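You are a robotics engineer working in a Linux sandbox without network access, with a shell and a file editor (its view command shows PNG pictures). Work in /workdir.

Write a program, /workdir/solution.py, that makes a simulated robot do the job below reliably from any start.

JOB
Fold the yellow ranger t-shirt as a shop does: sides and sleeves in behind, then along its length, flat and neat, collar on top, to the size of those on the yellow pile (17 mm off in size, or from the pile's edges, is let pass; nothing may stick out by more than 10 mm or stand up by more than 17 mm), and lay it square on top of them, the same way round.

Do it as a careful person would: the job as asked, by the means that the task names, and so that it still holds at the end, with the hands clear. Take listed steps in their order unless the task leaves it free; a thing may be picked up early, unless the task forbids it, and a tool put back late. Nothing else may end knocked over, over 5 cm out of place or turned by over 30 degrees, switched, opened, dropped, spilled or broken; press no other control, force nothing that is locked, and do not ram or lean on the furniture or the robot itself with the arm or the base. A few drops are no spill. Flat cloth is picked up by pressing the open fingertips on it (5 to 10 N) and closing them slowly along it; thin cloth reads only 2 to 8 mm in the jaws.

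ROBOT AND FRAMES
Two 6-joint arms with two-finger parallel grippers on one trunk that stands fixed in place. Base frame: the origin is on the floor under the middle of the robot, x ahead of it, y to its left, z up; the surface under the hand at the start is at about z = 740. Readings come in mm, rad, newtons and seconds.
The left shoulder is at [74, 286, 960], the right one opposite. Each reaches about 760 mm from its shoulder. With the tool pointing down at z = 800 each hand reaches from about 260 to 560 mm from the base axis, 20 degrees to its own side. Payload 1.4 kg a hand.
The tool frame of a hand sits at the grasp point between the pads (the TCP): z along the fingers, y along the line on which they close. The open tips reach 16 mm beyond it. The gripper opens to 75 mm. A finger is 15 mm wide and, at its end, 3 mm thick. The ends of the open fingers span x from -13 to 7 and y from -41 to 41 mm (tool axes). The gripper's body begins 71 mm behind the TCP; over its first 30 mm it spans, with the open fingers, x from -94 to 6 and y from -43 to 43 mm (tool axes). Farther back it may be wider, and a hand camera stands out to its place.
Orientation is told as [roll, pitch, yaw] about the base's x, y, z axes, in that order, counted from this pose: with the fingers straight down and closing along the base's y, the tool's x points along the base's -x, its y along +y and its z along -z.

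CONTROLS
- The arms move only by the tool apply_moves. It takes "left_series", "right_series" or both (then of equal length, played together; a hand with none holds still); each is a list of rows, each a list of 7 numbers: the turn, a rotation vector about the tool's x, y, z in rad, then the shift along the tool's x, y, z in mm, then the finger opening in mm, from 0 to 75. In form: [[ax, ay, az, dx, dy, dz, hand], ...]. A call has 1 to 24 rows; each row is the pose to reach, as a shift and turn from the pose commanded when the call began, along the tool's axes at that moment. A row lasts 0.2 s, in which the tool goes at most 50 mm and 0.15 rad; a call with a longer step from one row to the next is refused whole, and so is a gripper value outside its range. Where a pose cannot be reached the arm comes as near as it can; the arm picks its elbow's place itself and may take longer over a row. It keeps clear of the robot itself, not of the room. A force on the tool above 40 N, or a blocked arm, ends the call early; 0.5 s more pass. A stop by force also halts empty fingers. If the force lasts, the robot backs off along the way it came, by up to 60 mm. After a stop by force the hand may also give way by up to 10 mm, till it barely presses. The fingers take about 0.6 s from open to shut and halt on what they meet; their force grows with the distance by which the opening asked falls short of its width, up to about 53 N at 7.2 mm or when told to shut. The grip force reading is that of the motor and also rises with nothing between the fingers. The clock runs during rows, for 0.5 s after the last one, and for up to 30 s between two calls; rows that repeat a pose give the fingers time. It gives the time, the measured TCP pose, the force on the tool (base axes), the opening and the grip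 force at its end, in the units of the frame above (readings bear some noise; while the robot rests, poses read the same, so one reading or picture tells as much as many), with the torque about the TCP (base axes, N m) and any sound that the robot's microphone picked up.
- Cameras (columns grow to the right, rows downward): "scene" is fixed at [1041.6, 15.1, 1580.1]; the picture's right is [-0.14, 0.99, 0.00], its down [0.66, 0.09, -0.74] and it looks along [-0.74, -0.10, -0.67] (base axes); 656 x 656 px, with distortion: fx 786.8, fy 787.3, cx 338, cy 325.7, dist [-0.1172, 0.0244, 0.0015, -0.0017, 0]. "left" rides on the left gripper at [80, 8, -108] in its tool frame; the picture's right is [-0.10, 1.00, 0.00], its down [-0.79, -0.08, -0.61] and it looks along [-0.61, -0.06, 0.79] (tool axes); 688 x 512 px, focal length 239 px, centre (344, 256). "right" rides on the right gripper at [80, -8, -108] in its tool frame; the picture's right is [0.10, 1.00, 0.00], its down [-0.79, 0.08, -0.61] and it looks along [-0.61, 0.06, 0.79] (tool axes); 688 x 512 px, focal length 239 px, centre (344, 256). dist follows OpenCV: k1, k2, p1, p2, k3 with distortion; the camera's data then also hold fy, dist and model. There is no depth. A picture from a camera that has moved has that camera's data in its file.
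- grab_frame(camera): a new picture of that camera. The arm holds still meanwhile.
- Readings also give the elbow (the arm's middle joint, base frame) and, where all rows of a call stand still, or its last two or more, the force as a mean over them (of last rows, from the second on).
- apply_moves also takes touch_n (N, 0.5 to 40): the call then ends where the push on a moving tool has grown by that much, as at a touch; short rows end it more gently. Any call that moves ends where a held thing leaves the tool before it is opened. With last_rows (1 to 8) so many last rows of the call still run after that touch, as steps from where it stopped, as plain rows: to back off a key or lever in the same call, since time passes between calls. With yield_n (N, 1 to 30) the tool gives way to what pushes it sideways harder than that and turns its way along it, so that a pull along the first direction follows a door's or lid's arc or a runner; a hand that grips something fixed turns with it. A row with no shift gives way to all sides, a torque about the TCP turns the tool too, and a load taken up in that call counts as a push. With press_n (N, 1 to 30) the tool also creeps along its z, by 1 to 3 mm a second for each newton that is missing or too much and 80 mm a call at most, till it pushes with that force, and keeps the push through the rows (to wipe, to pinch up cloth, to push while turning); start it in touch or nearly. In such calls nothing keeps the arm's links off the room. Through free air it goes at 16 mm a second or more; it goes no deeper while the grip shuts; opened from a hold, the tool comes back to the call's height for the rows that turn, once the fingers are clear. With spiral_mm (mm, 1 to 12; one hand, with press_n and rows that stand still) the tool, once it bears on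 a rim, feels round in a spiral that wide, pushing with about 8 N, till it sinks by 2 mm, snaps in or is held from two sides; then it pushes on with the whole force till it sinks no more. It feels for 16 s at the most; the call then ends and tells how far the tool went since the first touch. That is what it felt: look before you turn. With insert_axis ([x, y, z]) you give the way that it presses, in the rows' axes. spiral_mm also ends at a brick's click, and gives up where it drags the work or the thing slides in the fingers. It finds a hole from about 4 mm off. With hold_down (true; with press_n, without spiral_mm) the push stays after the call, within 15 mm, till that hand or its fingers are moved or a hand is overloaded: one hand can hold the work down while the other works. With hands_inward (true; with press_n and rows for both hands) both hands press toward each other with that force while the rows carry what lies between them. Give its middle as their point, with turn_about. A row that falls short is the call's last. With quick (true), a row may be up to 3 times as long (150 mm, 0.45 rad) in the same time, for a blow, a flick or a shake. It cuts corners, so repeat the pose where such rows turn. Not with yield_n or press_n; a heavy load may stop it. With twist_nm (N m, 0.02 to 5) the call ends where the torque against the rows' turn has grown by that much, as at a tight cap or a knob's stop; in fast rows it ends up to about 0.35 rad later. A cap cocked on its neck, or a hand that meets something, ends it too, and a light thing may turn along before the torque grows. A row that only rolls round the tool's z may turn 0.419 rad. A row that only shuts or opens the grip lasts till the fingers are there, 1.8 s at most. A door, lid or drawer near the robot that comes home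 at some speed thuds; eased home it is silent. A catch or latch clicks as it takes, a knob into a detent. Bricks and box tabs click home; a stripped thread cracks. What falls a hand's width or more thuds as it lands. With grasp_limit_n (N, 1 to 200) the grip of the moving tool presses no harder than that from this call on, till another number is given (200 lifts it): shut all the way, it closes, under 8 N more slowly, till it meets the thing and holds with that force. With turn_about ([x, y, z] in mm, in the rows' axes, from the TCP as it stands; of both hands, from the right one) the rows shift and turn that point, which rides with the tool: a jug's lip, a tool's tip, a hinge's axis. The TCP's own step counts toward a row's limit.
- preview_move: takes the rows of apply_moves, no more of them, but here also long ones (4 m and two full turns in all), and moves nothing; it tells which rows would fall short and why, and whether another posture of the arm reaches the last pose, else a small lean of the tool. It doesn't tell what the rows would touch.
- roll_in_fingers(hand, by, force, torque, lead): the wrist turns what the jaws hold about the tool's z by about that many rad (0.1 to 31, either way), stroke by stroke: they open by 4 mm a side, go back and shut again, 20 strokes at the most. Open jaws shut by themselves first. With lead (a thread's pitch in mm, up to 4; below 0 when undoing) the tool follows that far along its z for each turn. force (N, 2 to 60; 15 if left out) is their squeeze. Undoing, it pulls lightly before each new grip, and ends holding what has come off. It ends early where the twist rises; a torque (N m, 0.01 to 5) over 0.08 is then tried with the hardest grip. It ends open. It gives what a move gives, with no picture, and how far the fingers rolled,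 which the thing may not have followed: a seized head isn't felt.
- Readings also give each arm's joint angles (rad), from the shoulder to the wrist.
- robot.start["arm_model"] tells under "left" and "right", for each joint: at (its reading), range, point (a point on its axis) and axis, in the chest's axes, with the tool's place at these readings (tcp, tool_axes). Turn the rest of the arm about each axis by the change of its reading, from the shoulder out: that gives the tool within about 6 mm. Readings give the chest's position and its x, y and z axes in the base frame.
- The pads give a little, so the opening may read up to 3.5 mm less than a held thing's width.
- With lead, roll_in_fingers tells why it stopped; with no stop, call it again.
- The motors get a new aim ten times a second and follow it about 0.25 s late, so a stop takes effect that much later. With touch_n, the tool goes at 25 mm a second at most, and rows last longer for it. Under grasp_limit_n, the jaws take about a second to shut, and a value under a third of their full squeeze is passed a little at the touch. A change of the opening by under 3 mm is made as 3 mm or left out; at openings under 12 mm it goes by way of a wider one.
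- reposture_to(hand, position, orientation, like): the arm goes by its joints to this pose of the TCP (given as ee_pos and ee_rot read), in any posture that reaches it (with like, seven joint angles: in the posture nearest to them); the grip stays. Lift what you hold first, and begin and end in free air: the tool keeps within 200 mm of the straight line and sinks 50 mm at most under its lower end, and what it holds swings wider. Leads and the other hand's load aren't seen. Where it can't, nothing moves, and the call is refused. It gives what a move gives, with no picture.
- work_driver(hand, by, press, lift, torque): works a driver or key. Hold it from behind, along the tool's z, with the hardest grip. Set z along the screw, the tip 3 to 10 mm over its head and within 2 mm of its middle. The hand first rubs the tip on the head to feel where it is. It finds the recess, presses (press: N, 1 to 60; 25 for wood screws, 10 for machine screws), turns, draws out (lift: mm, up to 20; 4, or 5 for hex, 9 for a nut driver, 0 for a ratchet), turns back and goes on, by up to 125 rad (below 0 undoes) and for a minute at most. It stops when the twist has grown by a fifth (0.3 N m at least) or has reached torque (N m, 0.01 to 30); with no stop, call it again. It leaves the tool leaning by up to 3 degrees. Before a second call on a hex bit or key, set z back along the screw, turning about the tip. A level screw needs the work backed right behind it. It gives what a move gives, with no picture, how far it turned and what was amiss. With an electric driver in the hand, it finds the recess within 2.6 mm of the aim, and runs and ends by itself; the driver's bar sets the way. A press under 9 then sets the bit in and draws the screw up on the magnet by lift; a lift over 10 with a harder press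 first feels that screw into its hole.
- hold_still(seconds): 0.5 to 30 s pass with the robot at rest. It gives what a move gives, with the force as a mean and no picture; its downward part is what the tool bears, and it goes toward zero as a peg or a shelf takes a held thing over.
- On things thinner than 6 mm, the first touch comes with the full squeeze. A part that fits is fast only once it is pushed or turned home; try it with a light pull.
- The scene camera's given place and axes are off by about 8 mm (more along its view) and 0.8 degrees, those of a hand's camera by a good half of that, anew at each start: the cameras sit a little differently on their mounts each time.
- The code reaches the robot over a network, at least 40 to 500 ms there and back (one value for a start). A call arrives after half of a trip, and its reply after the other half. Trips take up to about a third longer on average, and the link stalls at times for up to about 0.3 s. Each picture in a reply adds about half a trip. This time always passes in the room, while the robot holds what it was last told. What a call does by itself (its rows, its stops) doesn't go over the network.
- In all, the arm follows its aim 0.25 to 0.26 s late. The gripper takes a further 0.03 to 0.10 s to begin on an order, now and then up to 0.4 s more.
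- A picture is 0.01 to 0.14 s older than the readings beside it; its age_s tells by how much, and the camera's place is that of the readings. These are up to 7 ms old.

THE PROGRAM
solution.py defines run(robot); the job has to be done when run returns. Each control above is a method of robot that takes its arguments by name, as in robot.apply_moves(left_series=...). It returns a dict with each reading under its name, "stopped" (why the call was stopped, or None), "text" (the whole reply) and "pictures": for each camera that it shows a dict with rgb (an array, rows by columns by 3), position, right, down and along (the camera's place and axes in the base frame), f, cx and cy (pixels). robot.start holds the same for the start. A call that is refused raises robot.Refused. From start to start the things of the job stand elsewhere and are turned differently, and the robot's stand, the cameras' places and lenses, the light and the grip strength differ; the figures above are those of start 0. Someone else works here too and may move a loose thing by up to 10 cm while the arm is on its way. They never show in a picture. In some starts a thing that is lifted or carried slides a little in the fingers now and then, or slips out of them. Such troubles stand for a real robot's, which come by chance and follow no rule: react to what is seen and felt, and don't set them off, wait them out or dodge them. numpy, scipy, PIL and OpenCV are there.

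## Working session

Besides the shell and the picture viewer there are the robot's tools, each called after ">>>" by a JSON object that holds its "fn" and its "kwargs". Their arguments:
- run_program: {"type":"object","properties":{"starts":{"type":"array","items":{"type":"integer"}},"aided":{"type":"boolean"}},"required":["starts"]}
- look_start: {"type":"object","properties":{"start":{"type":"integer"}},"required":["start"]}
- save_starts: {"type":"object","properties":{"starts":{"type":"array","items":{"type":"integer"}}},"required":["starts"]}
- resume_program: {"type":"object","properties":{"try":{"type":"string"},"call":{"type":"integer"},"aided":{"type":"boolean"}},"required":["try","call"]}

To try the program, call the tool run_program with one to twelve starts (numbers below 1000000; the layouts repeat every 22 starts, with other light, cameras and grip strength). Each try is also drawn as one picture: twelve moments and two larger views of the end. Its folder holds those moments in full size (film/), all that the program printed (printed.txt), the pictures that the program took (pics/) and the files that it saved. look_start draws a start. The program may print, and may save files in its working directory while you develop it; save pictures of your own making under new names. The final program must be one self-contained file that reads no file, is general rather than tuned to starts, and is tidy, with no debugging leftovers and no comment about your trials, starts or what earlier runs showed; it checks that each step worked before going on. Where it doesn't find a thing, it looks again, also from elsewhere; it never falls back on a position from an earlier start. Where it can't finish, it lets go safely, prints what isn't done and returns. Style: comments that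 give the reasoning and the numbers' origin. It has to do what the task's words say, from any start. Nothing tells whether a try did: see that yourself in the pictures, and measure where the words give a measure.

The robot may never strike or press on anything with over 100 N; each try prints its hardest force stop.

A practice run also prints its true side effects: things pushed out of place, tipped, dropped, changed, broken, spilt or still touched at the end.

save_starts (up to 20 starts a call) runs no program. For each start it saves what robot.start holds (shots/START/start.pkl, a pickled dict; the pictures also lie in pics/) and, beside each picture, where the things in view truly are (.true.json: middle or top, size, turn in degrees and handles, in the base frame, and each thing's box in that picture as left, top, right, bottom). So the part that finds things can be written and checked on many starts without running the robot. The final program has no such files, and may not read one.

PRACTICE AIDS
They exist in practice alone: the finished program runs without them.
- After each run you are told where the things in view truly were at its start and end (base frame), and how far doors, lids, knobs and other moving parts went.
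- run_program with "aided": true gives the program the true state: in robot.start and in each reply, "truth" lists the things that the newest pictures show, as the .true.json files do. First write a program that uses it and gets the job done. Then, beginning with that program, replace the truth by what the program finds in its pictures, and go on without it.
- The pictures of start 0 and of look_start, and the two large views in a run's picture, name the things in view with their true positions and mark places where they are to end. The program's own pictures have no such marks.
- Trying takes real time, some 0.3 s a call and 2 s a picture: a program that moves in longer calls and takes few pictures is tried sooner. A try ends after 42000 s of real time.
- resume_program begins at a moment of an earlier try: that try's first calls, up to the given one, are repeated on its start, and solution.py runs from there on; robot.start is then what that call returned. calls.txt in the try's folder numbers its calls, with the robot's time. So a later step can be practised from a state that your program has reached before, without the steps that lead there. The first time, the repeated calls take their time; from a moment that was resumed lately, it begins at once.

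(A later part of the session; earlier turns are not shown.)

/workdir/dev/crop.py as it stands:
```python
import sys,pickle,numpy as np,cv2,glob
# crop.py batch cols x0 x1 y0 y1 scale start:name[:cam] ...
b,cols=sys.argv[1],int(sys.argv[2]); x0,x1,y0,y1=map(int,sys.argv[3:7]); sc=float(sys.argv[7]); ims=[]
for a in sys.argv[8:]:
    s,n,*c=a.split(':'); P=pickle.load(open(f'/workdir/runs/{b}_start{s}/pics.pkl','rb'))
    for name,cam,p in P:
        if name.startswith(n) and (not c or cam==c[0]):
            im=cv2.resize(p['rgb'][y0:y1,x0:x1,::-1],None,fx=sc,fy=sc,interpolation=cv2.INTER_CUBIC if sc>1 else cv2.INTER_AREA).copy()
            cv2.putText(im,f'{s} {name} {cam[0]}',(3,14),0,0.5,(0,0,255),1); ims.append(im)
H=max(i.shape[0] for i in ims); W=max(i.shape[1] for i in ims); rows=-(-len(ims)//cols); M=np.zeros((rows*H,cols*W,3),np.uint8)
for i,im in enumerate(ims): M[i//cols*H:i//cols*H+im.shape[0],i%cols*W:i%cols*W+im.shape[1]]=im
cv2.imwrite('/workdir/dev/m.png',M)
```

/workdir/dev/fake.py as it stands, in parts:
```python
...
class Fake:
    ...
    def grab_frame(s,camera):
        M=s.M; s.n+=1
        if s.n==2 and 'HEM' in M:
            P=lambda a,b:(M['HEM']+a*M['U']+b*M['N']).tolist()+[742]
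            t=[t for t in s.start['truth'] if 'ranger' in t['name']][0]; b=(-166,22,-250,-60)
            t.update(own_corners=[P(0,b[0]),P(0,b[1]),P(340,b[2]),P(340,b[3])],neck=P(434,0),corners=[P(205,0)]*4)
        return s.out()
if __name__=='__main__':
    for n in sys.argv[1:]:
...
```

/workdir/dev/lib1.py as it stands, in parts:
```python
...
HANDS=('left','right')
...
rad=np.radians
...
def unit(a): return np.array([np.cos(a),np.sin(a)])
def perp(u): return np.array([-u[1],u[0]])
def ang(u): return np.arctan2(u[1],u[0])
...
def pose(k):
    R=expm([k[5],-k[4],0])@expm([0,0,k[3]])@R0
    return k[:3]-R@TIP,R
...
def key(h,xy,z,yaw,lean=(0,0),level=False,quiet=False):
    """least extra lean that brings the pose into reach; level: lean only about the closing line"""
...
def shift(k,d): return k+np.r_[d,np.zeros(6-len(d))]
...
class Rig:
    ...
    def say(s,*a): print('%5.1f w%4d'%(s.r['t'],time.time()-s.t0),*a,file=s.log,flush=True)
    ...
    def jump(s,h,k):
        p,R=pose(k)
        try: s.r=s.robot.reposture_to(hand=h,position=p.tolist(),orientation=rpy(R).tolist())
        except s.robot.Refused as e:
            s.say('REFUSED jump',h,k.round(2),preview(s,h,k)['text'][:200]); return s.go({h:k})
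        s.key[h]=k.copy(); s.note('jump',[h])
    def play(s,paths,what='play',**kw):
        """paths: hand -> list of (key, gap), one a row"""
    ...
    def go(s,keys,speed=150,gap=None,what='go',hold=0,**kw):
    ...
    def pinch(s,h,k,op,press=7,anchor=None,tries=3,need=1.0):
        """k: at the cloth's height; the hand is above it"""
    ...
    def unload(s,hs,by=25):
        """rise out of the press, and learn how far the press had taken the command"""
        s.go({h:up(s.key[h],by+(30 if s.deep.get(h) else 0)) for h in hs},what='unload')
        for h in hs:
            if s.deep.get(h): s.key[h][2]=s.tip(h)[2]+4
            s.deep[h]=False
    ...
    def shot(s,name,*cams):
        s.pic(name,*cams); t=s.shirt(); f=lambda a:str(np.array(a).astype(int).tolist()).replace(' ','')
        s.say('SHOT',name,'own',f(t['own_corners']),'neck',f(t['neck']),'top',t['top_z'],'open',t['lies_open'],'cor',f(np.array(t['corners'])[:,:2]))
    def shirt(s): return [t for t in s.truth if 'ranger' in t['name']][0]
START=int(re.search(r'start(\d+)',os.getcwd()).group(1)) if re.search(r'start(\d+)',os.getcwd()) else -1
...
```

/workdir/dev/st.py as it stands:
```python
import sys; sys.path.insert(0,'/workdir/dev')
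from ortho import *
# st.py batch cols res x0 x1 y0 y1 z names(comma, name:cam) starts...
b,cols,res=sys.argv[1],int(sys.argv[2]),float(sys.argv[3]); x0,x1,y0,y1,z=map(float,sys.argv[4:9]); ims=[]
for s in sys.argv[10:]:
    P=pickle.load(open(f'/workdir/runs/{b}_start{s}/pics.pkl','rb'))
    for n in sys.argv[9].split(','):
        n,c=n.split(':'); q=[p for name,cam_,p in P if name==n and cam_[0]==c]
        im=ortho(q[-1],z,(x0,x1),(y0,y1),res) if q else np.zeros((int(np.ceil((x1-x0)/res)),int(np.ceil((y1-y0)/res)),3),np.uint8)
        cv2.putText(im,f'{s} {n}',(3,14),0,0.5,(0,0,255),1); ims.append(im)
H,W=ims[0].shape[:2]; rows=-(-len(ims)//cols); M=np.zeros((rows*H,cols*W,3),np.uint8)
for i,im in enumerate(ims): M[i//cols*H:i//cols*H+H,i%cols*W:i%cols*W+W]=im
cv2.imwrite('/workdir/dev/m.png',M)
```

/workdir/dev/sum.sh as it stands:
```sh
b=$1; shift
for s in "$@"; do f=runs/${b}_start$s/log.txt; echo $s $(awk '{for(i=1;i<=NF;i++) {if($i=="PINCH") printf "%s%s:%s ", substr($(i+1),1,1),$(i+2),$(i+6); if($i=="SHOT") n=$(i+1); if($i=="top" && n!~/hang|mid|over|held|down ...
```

View /workdir/runs/013_start959/film.png

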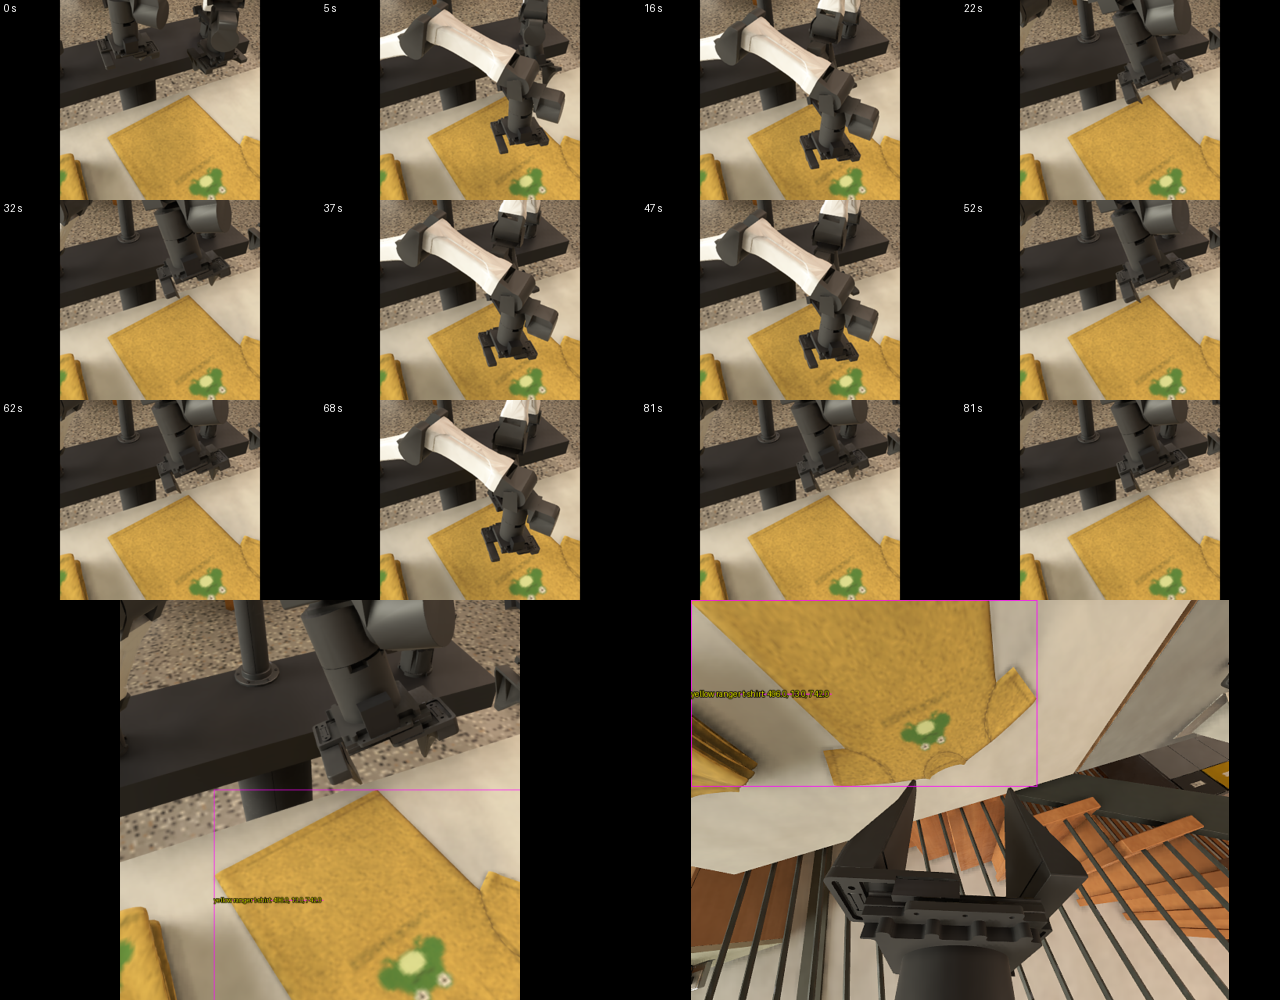

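```bash
cd /workdir; cat > dev/lay.py <<'E'
import json,numpy as np
L={}
for n in range(22):
    T={}
    for k in (n,n+22):
      for c in('scene','left','right'):
        try:
            for t in json.load(open(f'/workdir/shots/{k}/pics/000_{c}.true.json'))['things']: T[str(t['centre'])]=t
        except FileNotFoundError: pass
    P=[t for t in T.values() if 'folded' in t['name']]; t=[t for t in T.values() if 'ranger' in t['name']][0]
    oc=np.array(t['own_corners'])[:,:2]; hem=(oc[0]+oc[1])/2; u=np.array(t['neck'][:2])-hem
    p=max(P,key=lambda t:t['centre'][2]) if P else None
    L[n]=(hem,np.arctan2(u[1],u[0]),p and np.array(p['centre'][:2]),p and np.radians(p['yaw']+90),[x['name'] for x in T.values() if 'shirt' not in x['name']])
if __name__=='__main__':
    for n,(h,th,pc,pt,o) in L.items(): print(n,h.round(),round(np.degrees(th)),pc,pt and round(np.degrees(pt)),o)
E
python3 dev/lay.py
```

```text
0 [ 200. -104.] 5 [ 354. -588.] -30 []
1 [268. -91.] 12 [ 363. -487.] 29 []
2 [182. -16.] -6 [ 347. -488.] -25 []
3 [212.  91.] -8 [ 442. -307.] 18 []
4 [190. -96.] 1 [ 298. -412.] -2 []
5 [224.  20.] -12 [ 331. -508.] 15 []
6 [175.  -6.] 2 [ 380. -442.] -23 []
7 [ 295. -111.] 15 [ 412. -484.] -12 []
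8 [262.  22.] 7 [ 352. -470.] 5 []
9 [267.  45.] -17 None None []
10 [312. -70.] -10 [ 392. -473.] -15 []
11 [289.  31.] 16 [ 376. -345.] -11 []
12 [198. 123.] -3 [ 441. -367.] -5 []
13 [269. -32.] 11 [ 450. -385.] -1 []
14 [310.  50.] 11 [ 400. -286.] 6 []
15 [ 186. -146.] 3 [ 389. -618.] 19 []
16 [252.  86.] 10 [ 401. -419.] -6 []
17 [222.  24.] -4 [ 420. -480.] 13 []
18 [220. -58.] 16 [ 343. -402.] 11 []
19 [310. -32.] -5 [ 500. -491.] -32 []
20 [ 283. -216.] 26 [ 494. -552.] -13 []
21 [183.  62.] 3 [ 362. -335.] -9 []
```

```bash
cd /workdir; cat > dev/exp5.py <<'E'
V=START//22-44; PLAN='A' if START%22==13 else 'B'
ZT=743
def pick(*a): return a[V%len(a)]
def frame(rig):
    t=rig.shirt(); oc=np.array(t['own_corners'])[:,:2]; hem=(oc[0]+oc[1])/2; u=np.array(t['neck'][:2])-hem; u/=np.linalg.norm(u)
    return hem,u
def look(rig,name,c,th):
    u=unit(th)
    if PLAN=='A':
        rig.jump('left',key('left',(330,420),950,rad(-60))); rig.jump('right',key('right',c-u*40,1060,th))
        rig.shot(name,'right')
    else:
        rig.jump('right',key('right',(300,-380),1000,rad(30))); rig.jump('left',key('left',c-u*20,1060,th)); rig.shot(name,'left'); rig.jump('left',key('left',(400,350),950,0))
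def release(rig,hs,d,op=28,sweep=22,rise=5):
    """the finger on the side of d opens; then the other one strokes the stub over"""
    P={}
    for h in hs:
        dd=d[h] if isinstance(d,dict) else d
        k=rig.key[h]; y=pose(k)[1][:,1]; y=y*np.sign(y[:2]@dd); y[2]=max(y[2],0)
        a=shift(k,y*op/2); P[h]=[(shift(k,y*op/4),op/2),(a,op),(a,op),(shift(a,np.r_[dd*sweep/2,rise]),op),(shift(a,np.r_[dd*sweep,rise*2]),op),(shift(a,np.r_[dd*sweep,40]),op),(shift(a,np.r_[dd*sweep*.5,80]),op)]
    rig.play(P,'release')
def take(rig,keys,op,anchor=None,**kw):
    for h,k in keys.items(): rig.jump(h,key(h,k[:2],k[2]+60,k[3],k[4:]))
    for h,k in keys.items():
        if not rig.pinch(h,k,op,anchor=anchor[h] if isinstance(anchor,dict) else anchor,**kw): raise Exception('pinch '+h)
def pair(mid,th,half,z,level=False):
    u=unit(th); n=mid-u*half
    return {'left':key('left',mid+u*half,z,th,level=level),'right':key('right',n,z,th,-u*rad(15)*np.clip((285-n[0])/20,0,1)*(PLAN=='B'),level=level)}
def path(steps): return {h:[s[h] for s in steps] for h in steps[0]}
TH=rad(80); U=unit(TH); N=perp(U); HEM=np.array([365.,70])-215*U
a0,a1=40,380; half=(a1-a0)/2; am=(a0+a1)/2
def under(rig,hem,th,side,op=46):
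    u=unit(th); v=perp(u)*side; K=lambda b,z,level=False:pair(hem+am*u-b*v,th,half,ZT+z,level)
    k=K(-95,0,True); take(rig,{h:k[h] for h in ('right','left')},op,anchor=-v); rig.unload(HANDS,10)
    inn=75; R=190-op/2
    rig.go(path([K(95-R*np.cos(t),(R-12)*np.sin(t)+4) for t in np.linspace(.35,np.arccos((95-inn)/R),6)]),speed=150)
    e=-95+op/2; top=R-12
    rig.go(path([K(inn+(e-inn)*s,top*(1-s)**1.15+4) for s in (.2,.4,.6,.8,1)]),speed=110)
    release(rig,HANDS,v,sweep=12)
def sideframe(rig,th):
    t=rig.shirt(); oc=np.array(t['own_corners'])[:,:2]; c=oc[np.argmin(oc[:2]@perp(unit(th)))]
    d=np.array(t['neck'][:2])-c; th=ang(d)-np.arctan2(166,434); hem=c+perp(unit(th))*166
    rig.say('frame',hem.round(),np.degrees(th).round(1)); return hem,th
def main(rig,robot):
    hem,u=frame(rig); v=perp(u); th=ang(u); op=46
    P=lambda a,b:hem+a*u+b*v
    rig.jump('left',key('left',(350,330),950,0))
    if PLAN=='A':
        mid=P(am,95); k=pair(mid,th,half,ZT,True)
        take(rig,{h:k[h] for h in ('right','left')},op); rig.unload(HANDS,15)
        D=380; H=335; end=HEM+U*am+N*(95-op/2); hang=end-N*D
        rig.go(path([pair(mid-v*10,th,half,ZT+50),pair(mid-v*50,th+(TH-th)*.15,half,ZT+180),pair((mid+hang)/2-v*25,th+(TH-th)*.55,half,ZT+290),pair(hang,TH,half,ZT+H)]),speed=170)
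        rig.go(path([pair(hang+(end-N*15-hang)*s,TH,half,ZT+(H-10)*(1-s)+10) for s in (.1,.25,.5,.75,1)]+[pair(end,TH,half,ZT+3)]),speed=150)
        release(rig,HANDS,N,sweep=12); th=TH; c=HEM+U*am
    else:
        under(rig,hem,th,1); c=P(am,0)
    look(rig,'U1',c,th); hem,th=sideframe(rig,th); u=unit(th); v=perp(u)
    under(rig,hem,th,-1); look(rig,'U2',P(am,0),th)
    t=rig.shirt(); cor=np.array(t['corners'])[:,:2]; b=np.sort((cor-hem)@v); hem=hem+v*b.mean()+u*((np.array(t['neck'][:2])-hem)@u-434); rig.say('strip',b.round())
    # half fold
    edge=PLAN=='A' or V%5>=3
    if edge:
        op=pick(40,40,50,40,60,46,46); bh=95-op/2+pick(10,10,-6,4,8,-10,10); a=pick(222,222,222,218); lam=rad(35 if PLAN=='A' else 0)
        anchor={'left':-v,'right':v}; e=bh-op/2
        def two(c,th,z,b,level=False):
            u=unit(th); v=perp(u)
            if PLAN=='A': return {'left':key('left',c+v*b,z,th-np.pi,-u*lam,level),'right':key('right',c-v*b,z,th,u*lam,level)}
            return {'left':key('left',c+v*b,z,th,-v*.0,level),'right':key('right',c-v*b,z,th,v*.0,level)}
        if PLAN=='B' or V%2: anchor=None; e=bh
    else:
        op=pick(46,60,46,46,46); bh=pick(65,65,78,65,65); a=210; lam=rad(35); anchor=None; e=bh
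        def two(c,th,z,b,level=False):
            v=perp(unit(th)); return {'left':key('left',c+v*b,z,th-np.pi/2,-v*lam,level),'right':key('right',c-v*b,z,th+np.pi/2,v*lam,level)}
    c=P(a,0); take(rig,two(c,th,ZT+1,bh,True),op,anchor=anchor); rig.shot('heldH','left','right'); rig.unload(HANDS,10)
    if edge: e=bh-op/2*(anchor is not None)+pick(0,0,6,6)
    TH2,nose=(rad(90),np.array([375.,-90])) if PLAN=='A' else (rad(30),np.array([390.,-110])); u2=unit(TH2); D=260; st=nose+u2*D
    rig.go(path([two(c,th,ZT+60,e),two(c,th,ZT+200,e),two(c+(st-c)*.15,th,ZT+250,e),two(st,TH2,ZT+250,e)]),speed=130); rig.shot('hangH','scene','right')
    rig.go(path([two(st+(nose+u2*15-st)*s,TH2,ZT+205*(1-s)+14,e) for s in (.05,.25,.5,.75,1)]+[two(nose,TH2,ZT+6,e)]),speed=130)
    v2=perp(u2)
    if edge: release(rig,HANDS,{'left':v2,'right':-v2},sweep=12)
    else: release(rig,HANDS,-u2,sweep=12)
    look(rig,'H',nose+u2*110,TH2)
    # transfer
    pile=max([t for t in robot.start['truth']+rig.truth if 'folded' in t['name']],key=lambda t:t['centre'][2],default={'centre':[450,-385,792],'yaw':-91} if PLAN=='A' else {'centre':[343,-402,792],'yaw':-79}); pc=np.array(pile['centre'][:2]); pth=rad(pile['yaw']+90); pu=unit(pth)
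    cor=np.array(rig.shirt()['corners'])[:,:2]; A=(cor-nose)@u2; Bb=(cor-nose)@v2; rig.say('packet',A.round(),Bb.round())
    nose=nose+u2*np.sort(A)[:2].mean()+v2*Bb.mean(); yaw=TH2-np.pi/2; u=u2
    lam=rad(pick(45,55,50)); c=np.r_[np.cos(lam)*u,np.sin(lam)]; g=55; dep=pick(30,45)
    K=lambda low,z,g:key('right',low+c[:2]*g/2,z+c[2]*g/2,yaw,u*lam)
    rig.jump('right',K(nose-u*25,ZT+60,g)); rig.go({'right':K(nose-u*25,ZT+8,g)},gap=g); rig.go({'right':K(nose-u*25,ZT-10,g)},speed=45,what='down')
    z=ZT-8
    rig.go({'right':K(nose+u*dep,z,g)},speed=80); rig.shot('under','right')
    rig.play({'right':[(K(nose+u*dep,z+(g-x)*.15,x),x) for x in (45,35,25,15,0,0)]},'shut'); rig.say('PINCH right 0 op',g,'gap',rig.r['right_finger_gap'])
    rig.shot('held','right')
    p0=rig.key['right'][:2]
    rig.go({'right':[key('right',p0,ZT+60,yaw,u*rad(30)),key('right',p0+u*40,ZT+170,yaw),key('right',p0+u*60,ZT+290,yaw)]}); rig.shot('hangT','scene')
    yaw2=pth-np.pi/2; a=p0+u*60; b=pc+pu*pick(110,140,140,110)
    rig.go({'right':[key('right',a+(b-a)*s,ZT+290,yaw+(yaw2-yaw)*s) for s in (.2,.4,.6,.8,1)]}); rig.shot('over','right','scene')
    end=pc-pu*(114-dep); lam=rad(45 if PLAN=='A' else 35)
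    rig.go({'right':[key('right',b+(end+pu*15-b)*s,802+180*(1-s)+22*s,yaw2,pu*lam*s) for s in (.05,.25,.5,.75,1)]+[key('right',end,802+12,yaw2,pu*lam)]},speed=120)
    rig.shot('down','right')
    k=rig.key['right']; c=np.r_[pu*np.cos(lam),np.sin(lam)]
    rig.play({'right':[(shift(k,c*6),22),(shift(k,c*12),34),(shift(k,c*12),34),(shift(k,c*12+np.r_[-pu*20,0]),34),(shift(k,c*12+np.r_[-pu*45,3]),34),(shift(k,c*12+np.r_[-pu*65,10]),34),(shift(k,c*12+np.r_[-pu*70,50]),34),(shift(k,c*12+np.r_[-pu*60,90]),75)]},'open')
    rig.jump('right',key('right',pc-pu*20,1040,pth)); rig.shot('end','right')
    rig.jump('right',key('right',pc+perp(pu)*190,830,pth-np.pi/2,-perp(pu)*rad(-15))); rig.shot('end2','right')
E
cat dev/lib1.py dev/exp5.py > solution.py
python3 - <<'E'
s=open('/workdir/dev/fake.py').read()
s=s.replace("if s.n==2 and 'HEM' in M:","if s.n==1 and M.get('PLAN')=='A':").replace("corners=[P(205,0)]*4)","corners=[P(205,0)]*4)\n        if s.n==(7 if M.get('PLAN') else -1):\n            t=[t for t in s.start['truth'] if 'ranger' in t['name']][0]; t['corners']=[[375,-90,742]]*4 if M['PLAN']=='A' else [[390,-110,742]]*4")
open('/workdir/dev/fake.py','w').write(s)
E
python3 dev/fake.py 981 1003 1025 986 1052
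```

```text
-- 981
t 108 []
-- 1003
t 108 []
-- 1025
t 108 []
-- 986
UNREACHABLE left [ 6.1107e+02 -4.3750e+01  7.4300e+02  2.8000e-01  0.0000e+00  0.0000e+00] -0.16
t 110 ['TH slack left -0.06', 'TH slack left -0.16', 'TH slack left -0.16', 'TH slack left -0.07']
-- 1052
UNREACHABLE left [ 6.1107e+02 -4.3750e+01  7.4300e+02  2.8000e-01  0.0000e+00  0.0000e+00] -0.16
t 110 ['TH slack left -0.06', 'TH slack left -0.16', 'TH slack left -0.16', 'TH slack left -0.07']
```

```bash
cd /workdir; python3 - <<'E'
s=open('dev/exp5.py').read()
s=s.replace("'left':key('left',mid+u*half,z,th,level=level)","'left':key('left',mid+u*half,z,th-rad(16)*(PLAN=='B'),level=level)").replace("a0,a1=40,380;","a0,a1=40,(380 if PLAN=='A' else 370);")
open('dev/exp5.py','w').write(s)
E
cat dev/lib1.py dev/exp5.py > solution.py; python3 dev/fake.py 981 1047 986 1052 1074
```

```text
-- 981
t 108 []
-- 1047
t 108 []
-- 986
t 110 ['TH slack left -0.06']
-- 1052
t 109 ['TH slack left -0.06']
-- 1074
t 111 ['TH slack left -0.06']
```

>>> {"fn": "run_program", "kwargs": {"starts": [981,1003,1025,1047,1069,1091,1113,986,1008,1030,1052,1074], "aided": true}}

```text
start 981: the program ran to its end; ended at 115 s after 75 calls; force stops 1, the hardest at 40 N; side effects: none; picture: runs/014_start981/film.png
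truly, at the start (base frame, mm): yellow ranger t-shirt middle [496.0, 13.0, 742.0], its own corners (two of the hem, then the upper outer ends) [[237.0, 132.0, 742.0], [301.0, -195.0, 742.0], [657.0, -213.0, 743.0], [560.0, 283.0, 743.0]], the middle of its top edge [695.0, 52.0, 742.0], 100% lying open; folded yellow t-shirt middle [450.0, -385.0, 792.0], turned -91.0 degrees; folded yellow t-shirt middle [461.0, -387.0, 771.0], turned -90.0 degrees; folded yellow t-shirt middle [454.0, -383.0, 750.0], turned -93.0 degrees
truly, at the end (base frame, mm): yellow ranger t-shirt middle [465.0, -382.0, 815.0], its own corners (two of the hem, then the upper outer ends) [[504.0, -358.0, 812.0], [483.0, -416.0, 804.0], [542.0, -418.0, 803.0], [504.0, -283.0, 741.0]], the middle of its top edge [568.0, -388.0, 785.0], 31% lying open; folded yellow t-shirt middle [450.0, -385.0, 792.0], turned -91.0 degrees; folded yellow t-shirt middle [461.0, -387.0, 771.0], turned -90.0 degrees; folded yellow t-shirt middle [454.0, -383.0, 750.0], turned -93.0 degrees

start 1003: the program ran to its end; ended at 117 s after 62 calls; force stops 1, the hardest at 40 N; side effects: none; picture: runs/014_start1003/film.png
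truly, at the start (base frame, mm): yellow ranger t-shirt middle [496.0, 13.0, 742.0], its own corners (two of the hem, then the upper outer ends) [[237.0, 132.0, 742.0], [301.0, -195.0, 742.0], [657.0, -213.0, 743.0], [560.0, 283.0, 743.0]], the middle of its top edge [695.0, 52.0, 742.0], 100% lying open; folded yellow t-shirt middle [450.0, -385.0, 792.0], turned -91.0 degrees; folded yellow t-shirt middle [461.0, -387.0, 771.0], turned -90.0 degrees; folded yellow t-shirt middle [454.0, -383.0, 750.0], turned -93.0 degrees
truly, at the end (base frame, mm): yellow ranger t-shirt middle [366.0, -1.0, 755.0], its own corners (two of the hem, then the upper outer ends) [[231.0, 47.0, 742.0], [495.0, 26.0, 742.0], [466.0, 55.0, 741.0], [295.0, 74.0, 741.0]], the middle of its top edge [349.0, 134.0, 742.0], 41% lying open; folded yellow t-shirt middle [454.0, -383.0, 750.0], turned -93.0 degrees; folded yellow t-shirt middle [450.0, -385.0, 792.0], turned -91.0 degrees; folded yellow t-shirt middle [461.0, -387.0, 771.0], turned -90.0 degrees
EXC row 1 steps farther than a row can; nothing moved

start 1025: the program ran to its end; ended at 118 s after 75 calls; force stops 0; side effects: none; picture: runs/014_start1025/film.png
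truly, at the start (base frame, mm): yellow ranger t-shirt middle [496.0, 13.0, 742.0], its own corners (two of the hem, then the upper outer ends) [[237.0, 132.0, 742.0], [301.0, -195.0, 742.0], [657.0, -213.0, 743.0], [560.0, 283.0, 743.0]], the middle of its top edge [695.0, 52.0, 742.0], 100% lying open; folded yellow t-shirt middle [450.0, -385.0, 792.0], turned -91.0 degrees; folded yellow t-shirt middle [461.0, -387.0, 771.0], turned -90.0 degrees; folded yellow t-shirt middle [454.0, -383.0, 750.0], turned -93.0 degrees
truly, at the end (base frame, mm): yellow ranger t-shirt middle [488.0, -375.0, 812.0], its own corners (two of the hem, then the upper outer ends) [[552.0, -302.0, 772.0], [494.0, -467.0, 809.0], [549.0, -359.0, 818.0], [579.0, -299.0, 741.0]], the middle of its top edge [568.0, -434.0, 791.0], 28% lying open; folded yellow t-shirt middle [450.0, -385.0, 792.0], turned -91.0 degrees; folded yellow t-shirt middle [461.0, -387.0, 771.0], turned -90.0 degrees; folded yellow t-shirt middle [454.0, -383.0, 750.0], turned -93.0 degrees

start 1047: the program ran to its end; ended at 121 s after 62 calls; force stops 1, the hardest at 40 N; side effects: none; picture: runs/014_start1047/film.png
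truly, at the start (base frame, mm): yellow ranger t-shirt middle [496.0, 13.0, 742.0], its own corners (two of the hem, then the upper outer ends) [[237.0, 132.0, 742.0], [301.0, -195.0, 742.0], [657.0, -212.0, 743.0], [560.0, 283.0, 743.0]], the middle of its top edge [695.0, 52.0, 742.0], 100% lying open; folded yellow t-shirt middle [450.0, -385.0, 792.0], turned -91.0 degrees; folded yellow t-shirt middle [461.0, -387.0, 771.0], turned -90.0 degrees; folded yellow t-shirt middle [455.0, -383.0, 750.0], turned -93.0 degrees
truly, at the end (base frame, mm): yellow ranger t-shirt middle [367.0, -5.0, 754.0], its own corners (two of the hem, then the upper outer ends) [[262.0, 30.0, 751.0], [473.0, 38.0, 741.0], [452.0, 73.0, 741.0], [342.0, 61.0, 741.0]], the middle of its top edge [339.0, 130.0, 743.0], 37% lying open; folded yellow t-shirt middle [455.0, -383.0, 750.0], turned -93.0 degrees; folded yellow t-shirt middle [450.0, -385.0, 792.0], turned -91.0 degrees; folded yellow t-shirt middle [461.0, -387.0, 771.0], turned -90.0 degrees
EXC row 1 steps farther than a row can; nothing moved

start 1069: the program ran to its end; ended at 119 s after 75 calls; force stops 1, the hardest at 40 N; side effects: none; picture: runs/014_start1069/film.png
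truly, at the start (base frame, mm): yellow ranger t-shirt middle [496.0, 13.0, 742.0], its own corners (two of the hem, then the upper outer ends) [[237.0, 132.0, 742.0], [301.0, -195.0, 742.0], [657.0, -213.0, 743.0], [560.0, 283.0, 743.0]], the middle of its top edge [695.0, 52.0, 742.0], 100% lying open; folded yellow t-shirt middle [450.0, -385.0, 792.0], turned -91.0 degrees; folded yellow t-shirt middle [461.0, -387.0, 771.0], turned -90.0 degrees; folded yellow t-shirt middle [454.0, -383.0, 750.0], turned -93.0 degrees
truly, at the end (base frame, mm): yellow ranger t-shirt middle [462.0, -393.0, 817.0], its own corners (two of the hem, then the upper outer ends) [[520.0, -360.0, 805.0], [492.0, -459.0, 809.0], [524.0, -418.0, 803.0], [548.0, -285.0, 742.0]], the middle of its top edge [569.0, -371.0, 794.0], 30% lying open; folded yellow t-shirt middle [450.0, -385.0, 792.0], turned -92.0 degrees; folded yellow t-shirt middle [461.0, -387.0, 771.0], turned -90.0 degrees; folded yellow t-shirt middle [454.0, -383.0, 750.0], turned -93.0 degrees

start 1091: the program ran to its end; ended at 115 s after 75 calls; force stops 0; side effects: none; picture: runs/014_start1091/film.png
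truly, at the start (base frame, mm): yellow ranger t-shirt middle [496.0, 13.0, 742.0], its own corners (two of the hem, then the upper outer ends) [[237.0, 132.0, 742.0], [301.0, -195.0, 742.0], [657.0, -212.0, 743.0], [560.0, 283.0, 743.0]], the middle of its top edge [695.0, 52.0, 742.0], 100% lying open; folded yellow t-shirt middle [450.0, -385.0, 792.0], turned -91.0 degrees; folded yellow t-shirt middle [461.0, -387.0, 771.0], turned -90.0 degrees; folded yellow t-shirt middle [455.0, -383.0, 750.0], turned -93.0 degrees
truly, at the end (base frame, mm): yellow ranger t-shirt middle [498.0, -385.0, 813.0], its own corners (two of the hem, then the upper outer ends) [[560.0, -305.0, 760.0], [515.0, -411.0, 806.0], [560.0, -364.0, 820.0], [584.0, -312.0, 741.0]], the middle of its top edge [575.0, -429.0, 770.0], 25% lying open; folded yellow t-shirt middle [450.0, -385.0, 792.0], turned -91.0 degrees; folded yellow t-shirt middle [461.0, -387.0, 771.0], turned -90.0 degrees; folded yellow t-shirt middle [455.0, -383.0, 750.0], turned -93.0 degrees

start 1113: the program ran to its end; ended at 118 s after 75 calls; force stops 1, the hardest at 40 N; side effects: none; picture: runs/014_start1113/film.png
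truly, at the start (base frame, mm): yellow ranger t-shirt middle [496.0, 13.0, 742.0], its own corners (two of the hem, then the upper outer ends) [[237.0, 132.0, 742.0], [301.0, -195.0, 742.0], [657.0, -213.0, 743.0], [560.0, 283.0, 743.0]], the middle of its top edge [695.0, 52.0, 742.0], 100% lying open; folded yellow t-shirt middle [450.0, -385.0, 792.0], turned -91.0 degrees; folded yellow t-shirt middle [461.0, -387.0, 771.0], turned -90.0 degrees; folded yellow t-shirt middle [454.0, -383.0, 750.0], turned -93.0 degrees
truly, at the end (base frame, mm): yellow ranger t-shirt middle [473.0, -389.0, 818.0], its own corners (two of the hem, then the upper outer ends) [[538.0, -378.0, 815.0], [509.0, -433.0, 804.0], [554.0, -488.0, 742.0], [496.0, -307.0, 803.0]], the middle of its top edge [573.0, -383.0, 805.0], 29% lying open; folded yellow t-shirt middle [450.0, -385.0, 792.0], turned -91.0 degrees; folded yellow t-shirt middle [461.0, -387.0, 771.0], turned -90.0 degrees; folded yellow t-shirt middle [454.0, -383.0, 750.0], turned -93.0 degrees

start 986: the program ran to its end; ended at 111 s after 78 calls; force stops 0; side effects: none; picture: runs/014_start986/film.png
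truly, at the start (base frame, mm): yellow ranger t-shirt middle [442.0, 7.0, 742.0], its own corners (two of the hem, then the upper outer ends) [[173.0, 102.0, 742.0], [266.0, -218.0, 742.0], [622.0, -204.0, 743.0], [482.0, 281.0, 743.0]], the middle of its top edge [637.0, 63.0, 742.0], 100% lying open; folded yellow t-shirt middle [343.0, -402.0, 792.0], turned -79.0 degrees; folded yellow t-shirt middle [354.0, -396.0, 771.0], turned -78.0 degrees; folded yellow t-shirt middle [348.0, -392.0, 750.0], turned -80.0 degrees
truly, at the end (base frame, mm): yellow ranger t-shirt middle [362.0, -419.0, 821.0], its own corners (two of the hem, then the upper outer ends) [[420.0, -357.0, 809.0], [409.0, -483.0, 806.0], [466.0, -462.0, 791.0], [388.0, -345.0, 803.0]], the middle of its top edge [457.0, -433.0, 831.0], 26% lying open; folded yellow t-shirt middle [343.0, -402.0, 792.0], turned -79.0 degrees; folded yellow t-shirt middle [354.0, -396.0, 771.0], turned -78.0 degrees; folded yellow t-shirt middle [348.0, -392.0, 750.0], turned -80.0 degrees

start 1008: the program ran to its end; ended at 117 s after 78 calls; force stops 0; side effects: none; picture: runs/014_start1008/film.png
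truly, at the start (base frame, mm): yellow ranger t-shirt middle [442.0, 7.0, 742.0], its own corners (two of the hem, then the upper outer ends) [[173.0, 102.0, 742.0], [266.0, -218.0, 742.0], [622.0, -204.0, 743.0], [482.0, 281.0, 743.0]], the middle of its top edge [637.0, 63.0, 742.0], 100% lying open; folded yellow t-shirt middle [343.0, -402.0, 792.0], turned -79.0 degrees; folded yellow t-shirt middle [354.0, -396.0, 771.0], turned -78.0 degrees; folded yellow t-shirt middle [348.0, -392.0, 750.0], turned -80.0 degrees
truly, at the end (base frame, mm): yellow ranger t-shirt middle [350.0, -410.0, 820.0], its own corners (two of the hem, then the upper outer ends) [[412.0, -339.0, 807.0], [408.0, -420.0, 812.0], [433.0, -373.0, 829.0], [416.0, -377.0, 826.0]], the middle of its top edge [463.0, -370.0, 835.0], 27% lying open; folded yellow t-shirt middle [343.0, -402.0, 792.0], turned -79.0 degrees; folded yellow t-shirt middle [354.0, -396.0, 771.0], turned -78.0 degrees; folded yellow t-shirt middle [348.0, -392.0, 750.0], turned -80.0 degrees

start 1030: the program ran to its end; ended at 113 s after 64 calls; force stops 0; side effects: ranger tee is still touched; picture: runs/014_start1030/film.png
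truly, at the start (base frame, mm): yellow ranger t-shirt middle [442.0, 7.0, 742.0], its own corners (two of the hem, then the upper outer ends) [[173.0, 102.0, 742.0], [266.0, -218.0, 742.0], [622.0, -204.0, 743.0], [482.0, 281.0, 743.0]], the middle of its top edge [637.0, 63.0, 742.0], 100% lying open; folded yellow t-shirt middle [343.0, -402.0, 792.0], turned -79.0 degrees; folded yellow t-shirt middle [354.0, -396.0, 771.0], turned -78.0 degrees; folded yellow t-shirt middle [348.0, -392.0, 750.0], turned -80.0 degrees
truly, at the end (base frame, mm): yellow ranger t-shirt middle [443.0, 25.0, 749.0], its own corners (two of the hem, then the upper outer ends) [[229.0, -7.0, 742.0], [252.0, -55.0, 741.0], [563.0, 93.0, 741.0], [506.0, -10.0, 741.0]], the middle of its top edge [620.0, 84.0, 742.0], 45% lying open; folded yellow t-shirt middle [348.0, -392.0, 750.0], turned -80.0 degrees; folded yellow t-shirt middle [354.0, -396.0, 771.0], turned -78.0 degrees; folded yellow t-shirt middle [343.0, -402.0, 792.0], turned -79.0 degrees
EXC pinch right

start 1052: the program ran to its end; ended at 118 s after 78 calls; force stops 0; side effects: ranger tee is still touched; picture: runs/014_start1052/film.png
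truly, at the start (base frame, mm): yellow ranger t-shirt middle [442.0, 7.0, 742.0], its own corners (two of the hem, then the upper outer ends) [[173.0, 102.0, 742.0], [266.0, -218.0, 742.0], [622.0, -204.0, 743.0], [482.0, 281.0, 743.0]], the middle of its top edge [637.0, 63.0, 742.0], 100% lying open; folded yellow t-shirt middle [343.0, -402.0, 792.0], turned -79.0 degrees; folded yellow t-shirt middle [354.0, -396.0, 771.0], turned -78.0 degrees; folded yellow t-shirt middle [348.0, -392.0, 750.0], turned -80.0 degrees
truly, at the end (base frame, mm): yellow ranger t-shirt middle [440.0, 29.0, 751.0], its own corners (two of the hem, then the upper outer ends) [[218.0, -23.0, 742.0], [239.0, -36.0, 742.0], [539.0, 81.0, 745.0], [532.0, -2.0, 742.0]], the middle of its top edge [622.0, 85.0, 751.0], 41% lying open; folded yellow t-shirt middle [348.0, -392.0, 750.0], turned -80.0 degrees; folded yellow t-shirt middle [354.0, -396.0, 771.0], turned -78.0 degrees; folded yellow t-shirt middle [343.0, -402.0, 792.0], turned -79.0 degrees
EXC pinch right

start 1074: the program ran to its end; ended at 117 s after 78 calls; force stops 0; side effects: none; picture: runs/014_start1074/film.png
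truly, at the start (base frame, mm): yellow ranger t-shirt middle [442.0, 7.0, 742.0], its own corners (two of the hem, then the upper outer ends) [[173.0, 102.0, 742.0], [266.0, -218.0, 742.0], [622.0, -204.0, 743.0], [482.0, 281.0, 743.0]], the middle of its top edge [637.0, 63.0, 742.0], 100% lying open; folded yellow t-shirt middle [343.0, -402.0, 792.0], turned -79.0 degrees; folded yellow t-shirt middle [354.0, -396.0, 771.0], turned -78.0 degrees; folded yellow t-shirt middle [348.0, -392.0, 750.0], turned -80.0 degrees
truly, at the end (base frame, mm): yellow ranger t-shirt middle [363.0, -394.0, 815.0], its own corners (two of the hem, then the upper outer ends) [[396.0, -397.0, 821.0], [388.0, -428.0, 807.0], [448.0, -462.0, 804.0], [368.0, -301.0, 772.0]], the middle of its top edge [471.0, -379.0, 797.0], 31% lying open; folded yellow t-shirt middle [343.0, -402.0, 792.0], turned -79.0 degrees; folded yellow t-shirt middle [354.0, -396.0, 771.0], turned -78.0 degrees; folded yellow t-shirt middle [348.0, -392.0, 750.0], turned -80.0 degrees
```

```bash
cd /workdir; sed -i 's/frame|strip/frame|strip|packet/' dev/sum.sh; bash dev/sum.sh 014 981 1003 1025 1047 1069 1091 1113 986 1008 1030 1052 1074
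```

```text
981 r0:4.3 l0:3.7 U1:761 r0:4.3 l0:3.7 U2:769 l0:3.7 r0:2.2 H:787 under:787 r0:4.3 end:851 frame [ 343. -143.] 82.8 strip [-88. -86. 81. 97.] packet [-15. -5. 201. 197.] [ 82. -87. -106. 107.]
1003 r0:4.1 l0:4.1 U1:763 r0:3.4 l0:3.7 U2:770 l0:3.7 r0:1.7 H:785 under:785 frame [ 339. -144.] 82.6 strip [-92. -86. 81. 86.] packet [-26. 158. 225. -11.] [ -77. -145. 70. 102.]
1025 r0:4.0 l0:4.0 U1:760 r0:3.4 l0:3.7 U2:768 l0:42.8 r0:3.7 H:799 under:798 r0:7.8 end:842 frame [ 342. -142.] 83.2 strip [-95. -87. 65. 99.] packet [-36. 177. 236. 0.] [ -59. -140. 44. -12.]
1047 r0:4.8 l0:4.2 U1:762 r0:3.9 l0:3.6 U2:768 l0:4.8 r0:1.8 H:786 under:786 frame [ 348. -143.] 83.7 strip [-103. -89. 81. 102.] packet [-31. -23. 168. 175.] [ 100. -75. -140. 126.]
1069 r0:4.1 l0:3.7 U1:763 r0:3.1 l0:3.7 U2:764 l0:18.7 r0:4.8 H:792 under:792 r0:6.5 end:855 frame [ 342. -142.] 82.7 strip [-92. -82. 92. 94.] packet [-37. 169. 200. -11.] [ -74. -121. 94. 91.]
1091 r0:4.4 l0:4.8 U1:763 r0:3.8 l0:3.4 U2:768 l0:32.7 r0:4.8 H:797 under:799 r0:8.2 end:852 frame [ 337. -140.] 82.3 strip [-88. -79. 93. 96.] packet [-26. 197. 212. -9.] [ -79. -129. 50. -30.]
1113 r0:4.2 l0:3.6 U1:759 r0:3.4 l0:3.8 U2:768 l0:3.9 r0:3.4 H:789 under:789 r0:3.6 end:852 frame [ 343. -146.] 82.0 strip [-91. -86. 73. 97.] packet [-13. -33. 178. 162.] [ 90. -78. -129. 118.]
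986 r0:2.2 l0:4.0 U1:772 r0:4.8 l0:4.2 U2:774 l0:2.0 r0:2.2 H:782 under:784 r0:2.8 end:865 frame [225. -19.] 13.9 strip [-104. -94. 43. 50.] packet [ 57. 226. 169. -10.] [-109. -82. 158. 80.]
1008 r0:2.2 l0:4.0 U1:773 r0:4.3 l0:4.0 U2:771 l0:4.3 r0:4.7 H:777 under:779 r0:6.1 end:855 frame [227. -24.] 14.4 strip [-93. -88. 67. 88.] packet [-14. 204. 162. -25.] [-82. -91. 137. 68.]
1030 r0:2.2 l0:3.8 U1:777 r0:5.6 l0:3.2 U2:775 l0:4.1 r0:0.0 r1:0.0 r2:0.0 frame [225. -7.] 11.8 strip [-105. -96. 25. 59.]
1052 r0:0.7 r1:0.2 r2:2.6 l0:4.8 U1:771 r0:4.3 l0:3.6 U2:776 l0:2.4 r0:0.0 r1:0.0 r2:0.0 frame [227. -31.] 15.2 strip [-84. -77. 62. 77.]
1074 r0:2.4 l0:4.2 U1:771 r0:4.0 l0:4.0 U2:772 l0:4.5 r0:3.7 H:790 under:790 r0:6.1 end:856 frame [226. -18.] 13.3 strip [-93. -91. 51. 88.] packet [-30. 173. 196. -20.] [ -59. -122. 114. 115.]
```

```bash
cd /workdir; python3 dev/st.py 014 7 1.6 200 560 -220 330 750 U2:r 981 1003 1025 1047 1069 1091 1113; cp dev/m.png dev/m2.png;  python3 dev/st.py 014 7 1.6 200 560 -220 330 750 H:r 981 1003 1025 1047 1069 1091 1113; python3 -c "
import cv2,numpy as np
a=cv2.imread('dev/m2.png');b=cv2.imread('dev/m.png');w=a.shape[1]//7
r=lambda a:np.hstack([cv2.rotate(a[:,i*w:i*w+w],cv2.ROTATE_90_CLOCKWISE) for i in range(7)])
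cv2.imwrite('dev/m.png',np.vstack([r(a),r(b)]))"
```

```text
(no output)
```

View /workdir/dev/m.png

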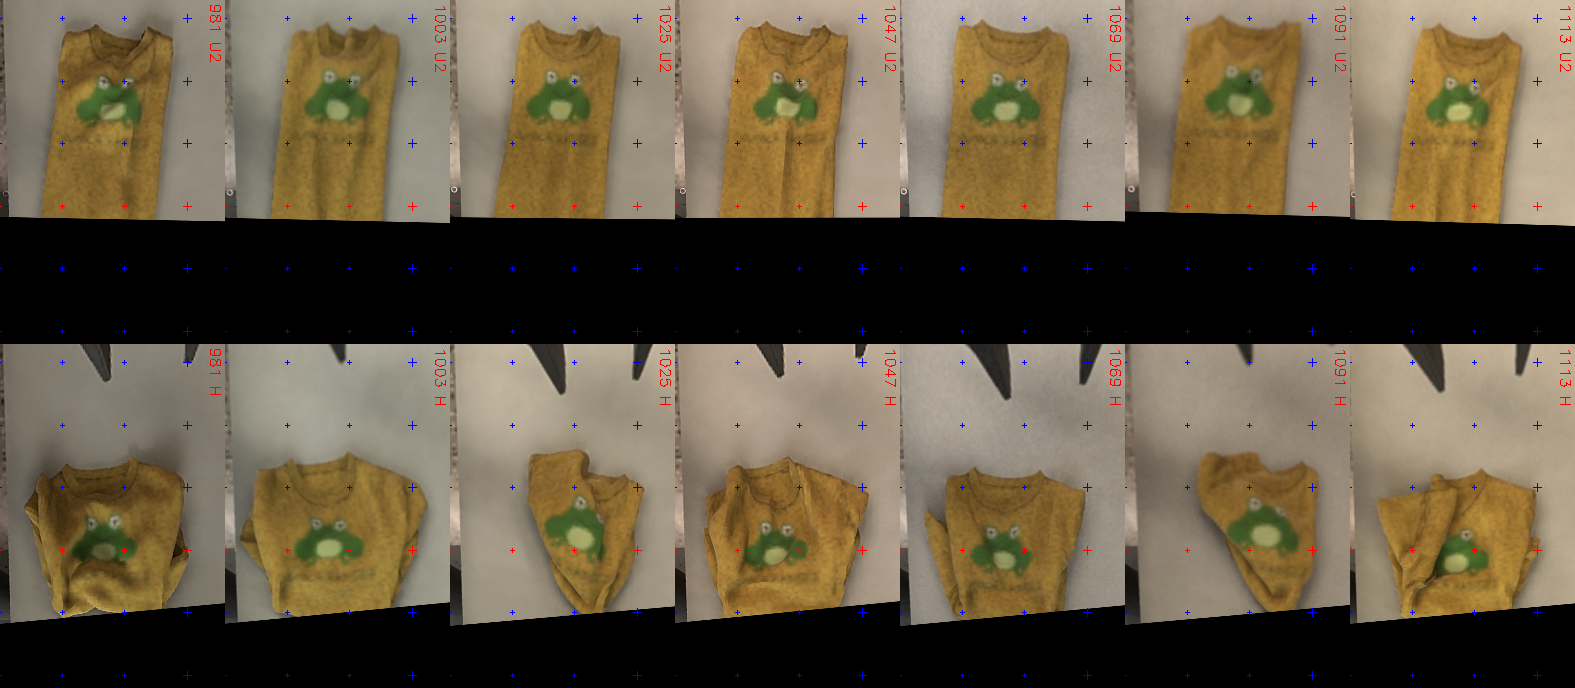

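```bash
cd /workdir; python3 dev/st.py 014 5 1.8 150 720 -260 240 750 U2:l 986 1008 1030 1052 1074; cp dev/m.png dev/m2.png;  python3 dev/st.py 014 5 1.8 250 720 -260 240 750 H:l 986 1008 1030 1052 1074;  cp dev/m.png dev/m3.png; python3 dev/crop.py 014 5 0 656 0 656 0.424 986:hangH:scene 1008:hangH:scene 1074:hangH:scene 1003:hangH:scene 1113:hangH:scene 986:end:right 1008:end:right; python3 -c "
import cv2,numpy as np
I=[cv2.imread('dev/'+n+'.png') for n in ('m2','m3','m')]; w=min(i.shape[1] for i in I)
cv2.imwrite('dev/m.png',np.vstack([i[:,:w] for i in I]))"; grep -n -A12 "SHOT U2" runs/014_start1025/log.txt | cut -c1-220
```

```text
40: 66.7 w1209 SHOT U2 own [[300,-143,742],[378,-148,741],[377,191,745],[435,155,741]] neck [397,273,742] top 768.0 open 0.5 cor [[437,-151],[478,263],[328,286],[244,-130]]
41- 66.7 w1209 strip [-95. -87.  65.  99.]
42- 68.3 w1211 jump | l 314,69,810 e 6,-1,6 r -1,0,1 F 0,1,3 g 27.6 0N  
43- 69.6 w1212 jump | r 434,53,801 e -1,-2,-3 r 0,1,1 F -1,0,-1 g 28.2 0N  
44- 70.6 w1218 hover | l 311,69,760 e 4,-1,6 r -1,0,1 F -2,1,3 g 49.6 0N  
45- 71.5 w1235 trim | l 311,70,751 e 6,-1,8 r -1,0,1 F 1,1,4 g 49.6 0N  
46- 72.5 w1258 press | l 312,69,750 e 7,-2,8 r -1,0,1 F 0,2,6 g 49.6 0N  ["left hand out of reach, approached as far as the arm can: row 2 (row 2: the arm would meet the robot's body; short by 0.0 mm and 0.0 rad)"]
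47- 73.9 w1288 shut | l 312,68,750 e -17,0,7 r -1,-1,1 F 0,2,6 g 42.8 0N  ["left hand out of reach, approached as far as the arm can: row 1 (row 1: the arm would meet the robot's body; short by 3.0 mm and 0.0 rad)"]
48- 73.9 w1288 PINCH left 0 op 50 gap 42.8 0.1
49- 74.9 w1312 hover | r 438,56,762 e 3,1,8 r 1,0,0 F 0,0,2 g 50.2 0N  
50- 75.8 w1332 trim | r 438,56,752 e 6,2,10 r 1,-1,0 F 1,1,4 g 50.2 0N  
51- 77.1 w1366 press | r 439,59,751 e 7,5,9 r 1,-1,0 F -2,-2,5 g 50.2 0N  
52- 79.2 w1424 shut | r 433,73,750 e 26,15,9 r 3,-5,-2 F 3,-1,8 g 3.7 19N  
```

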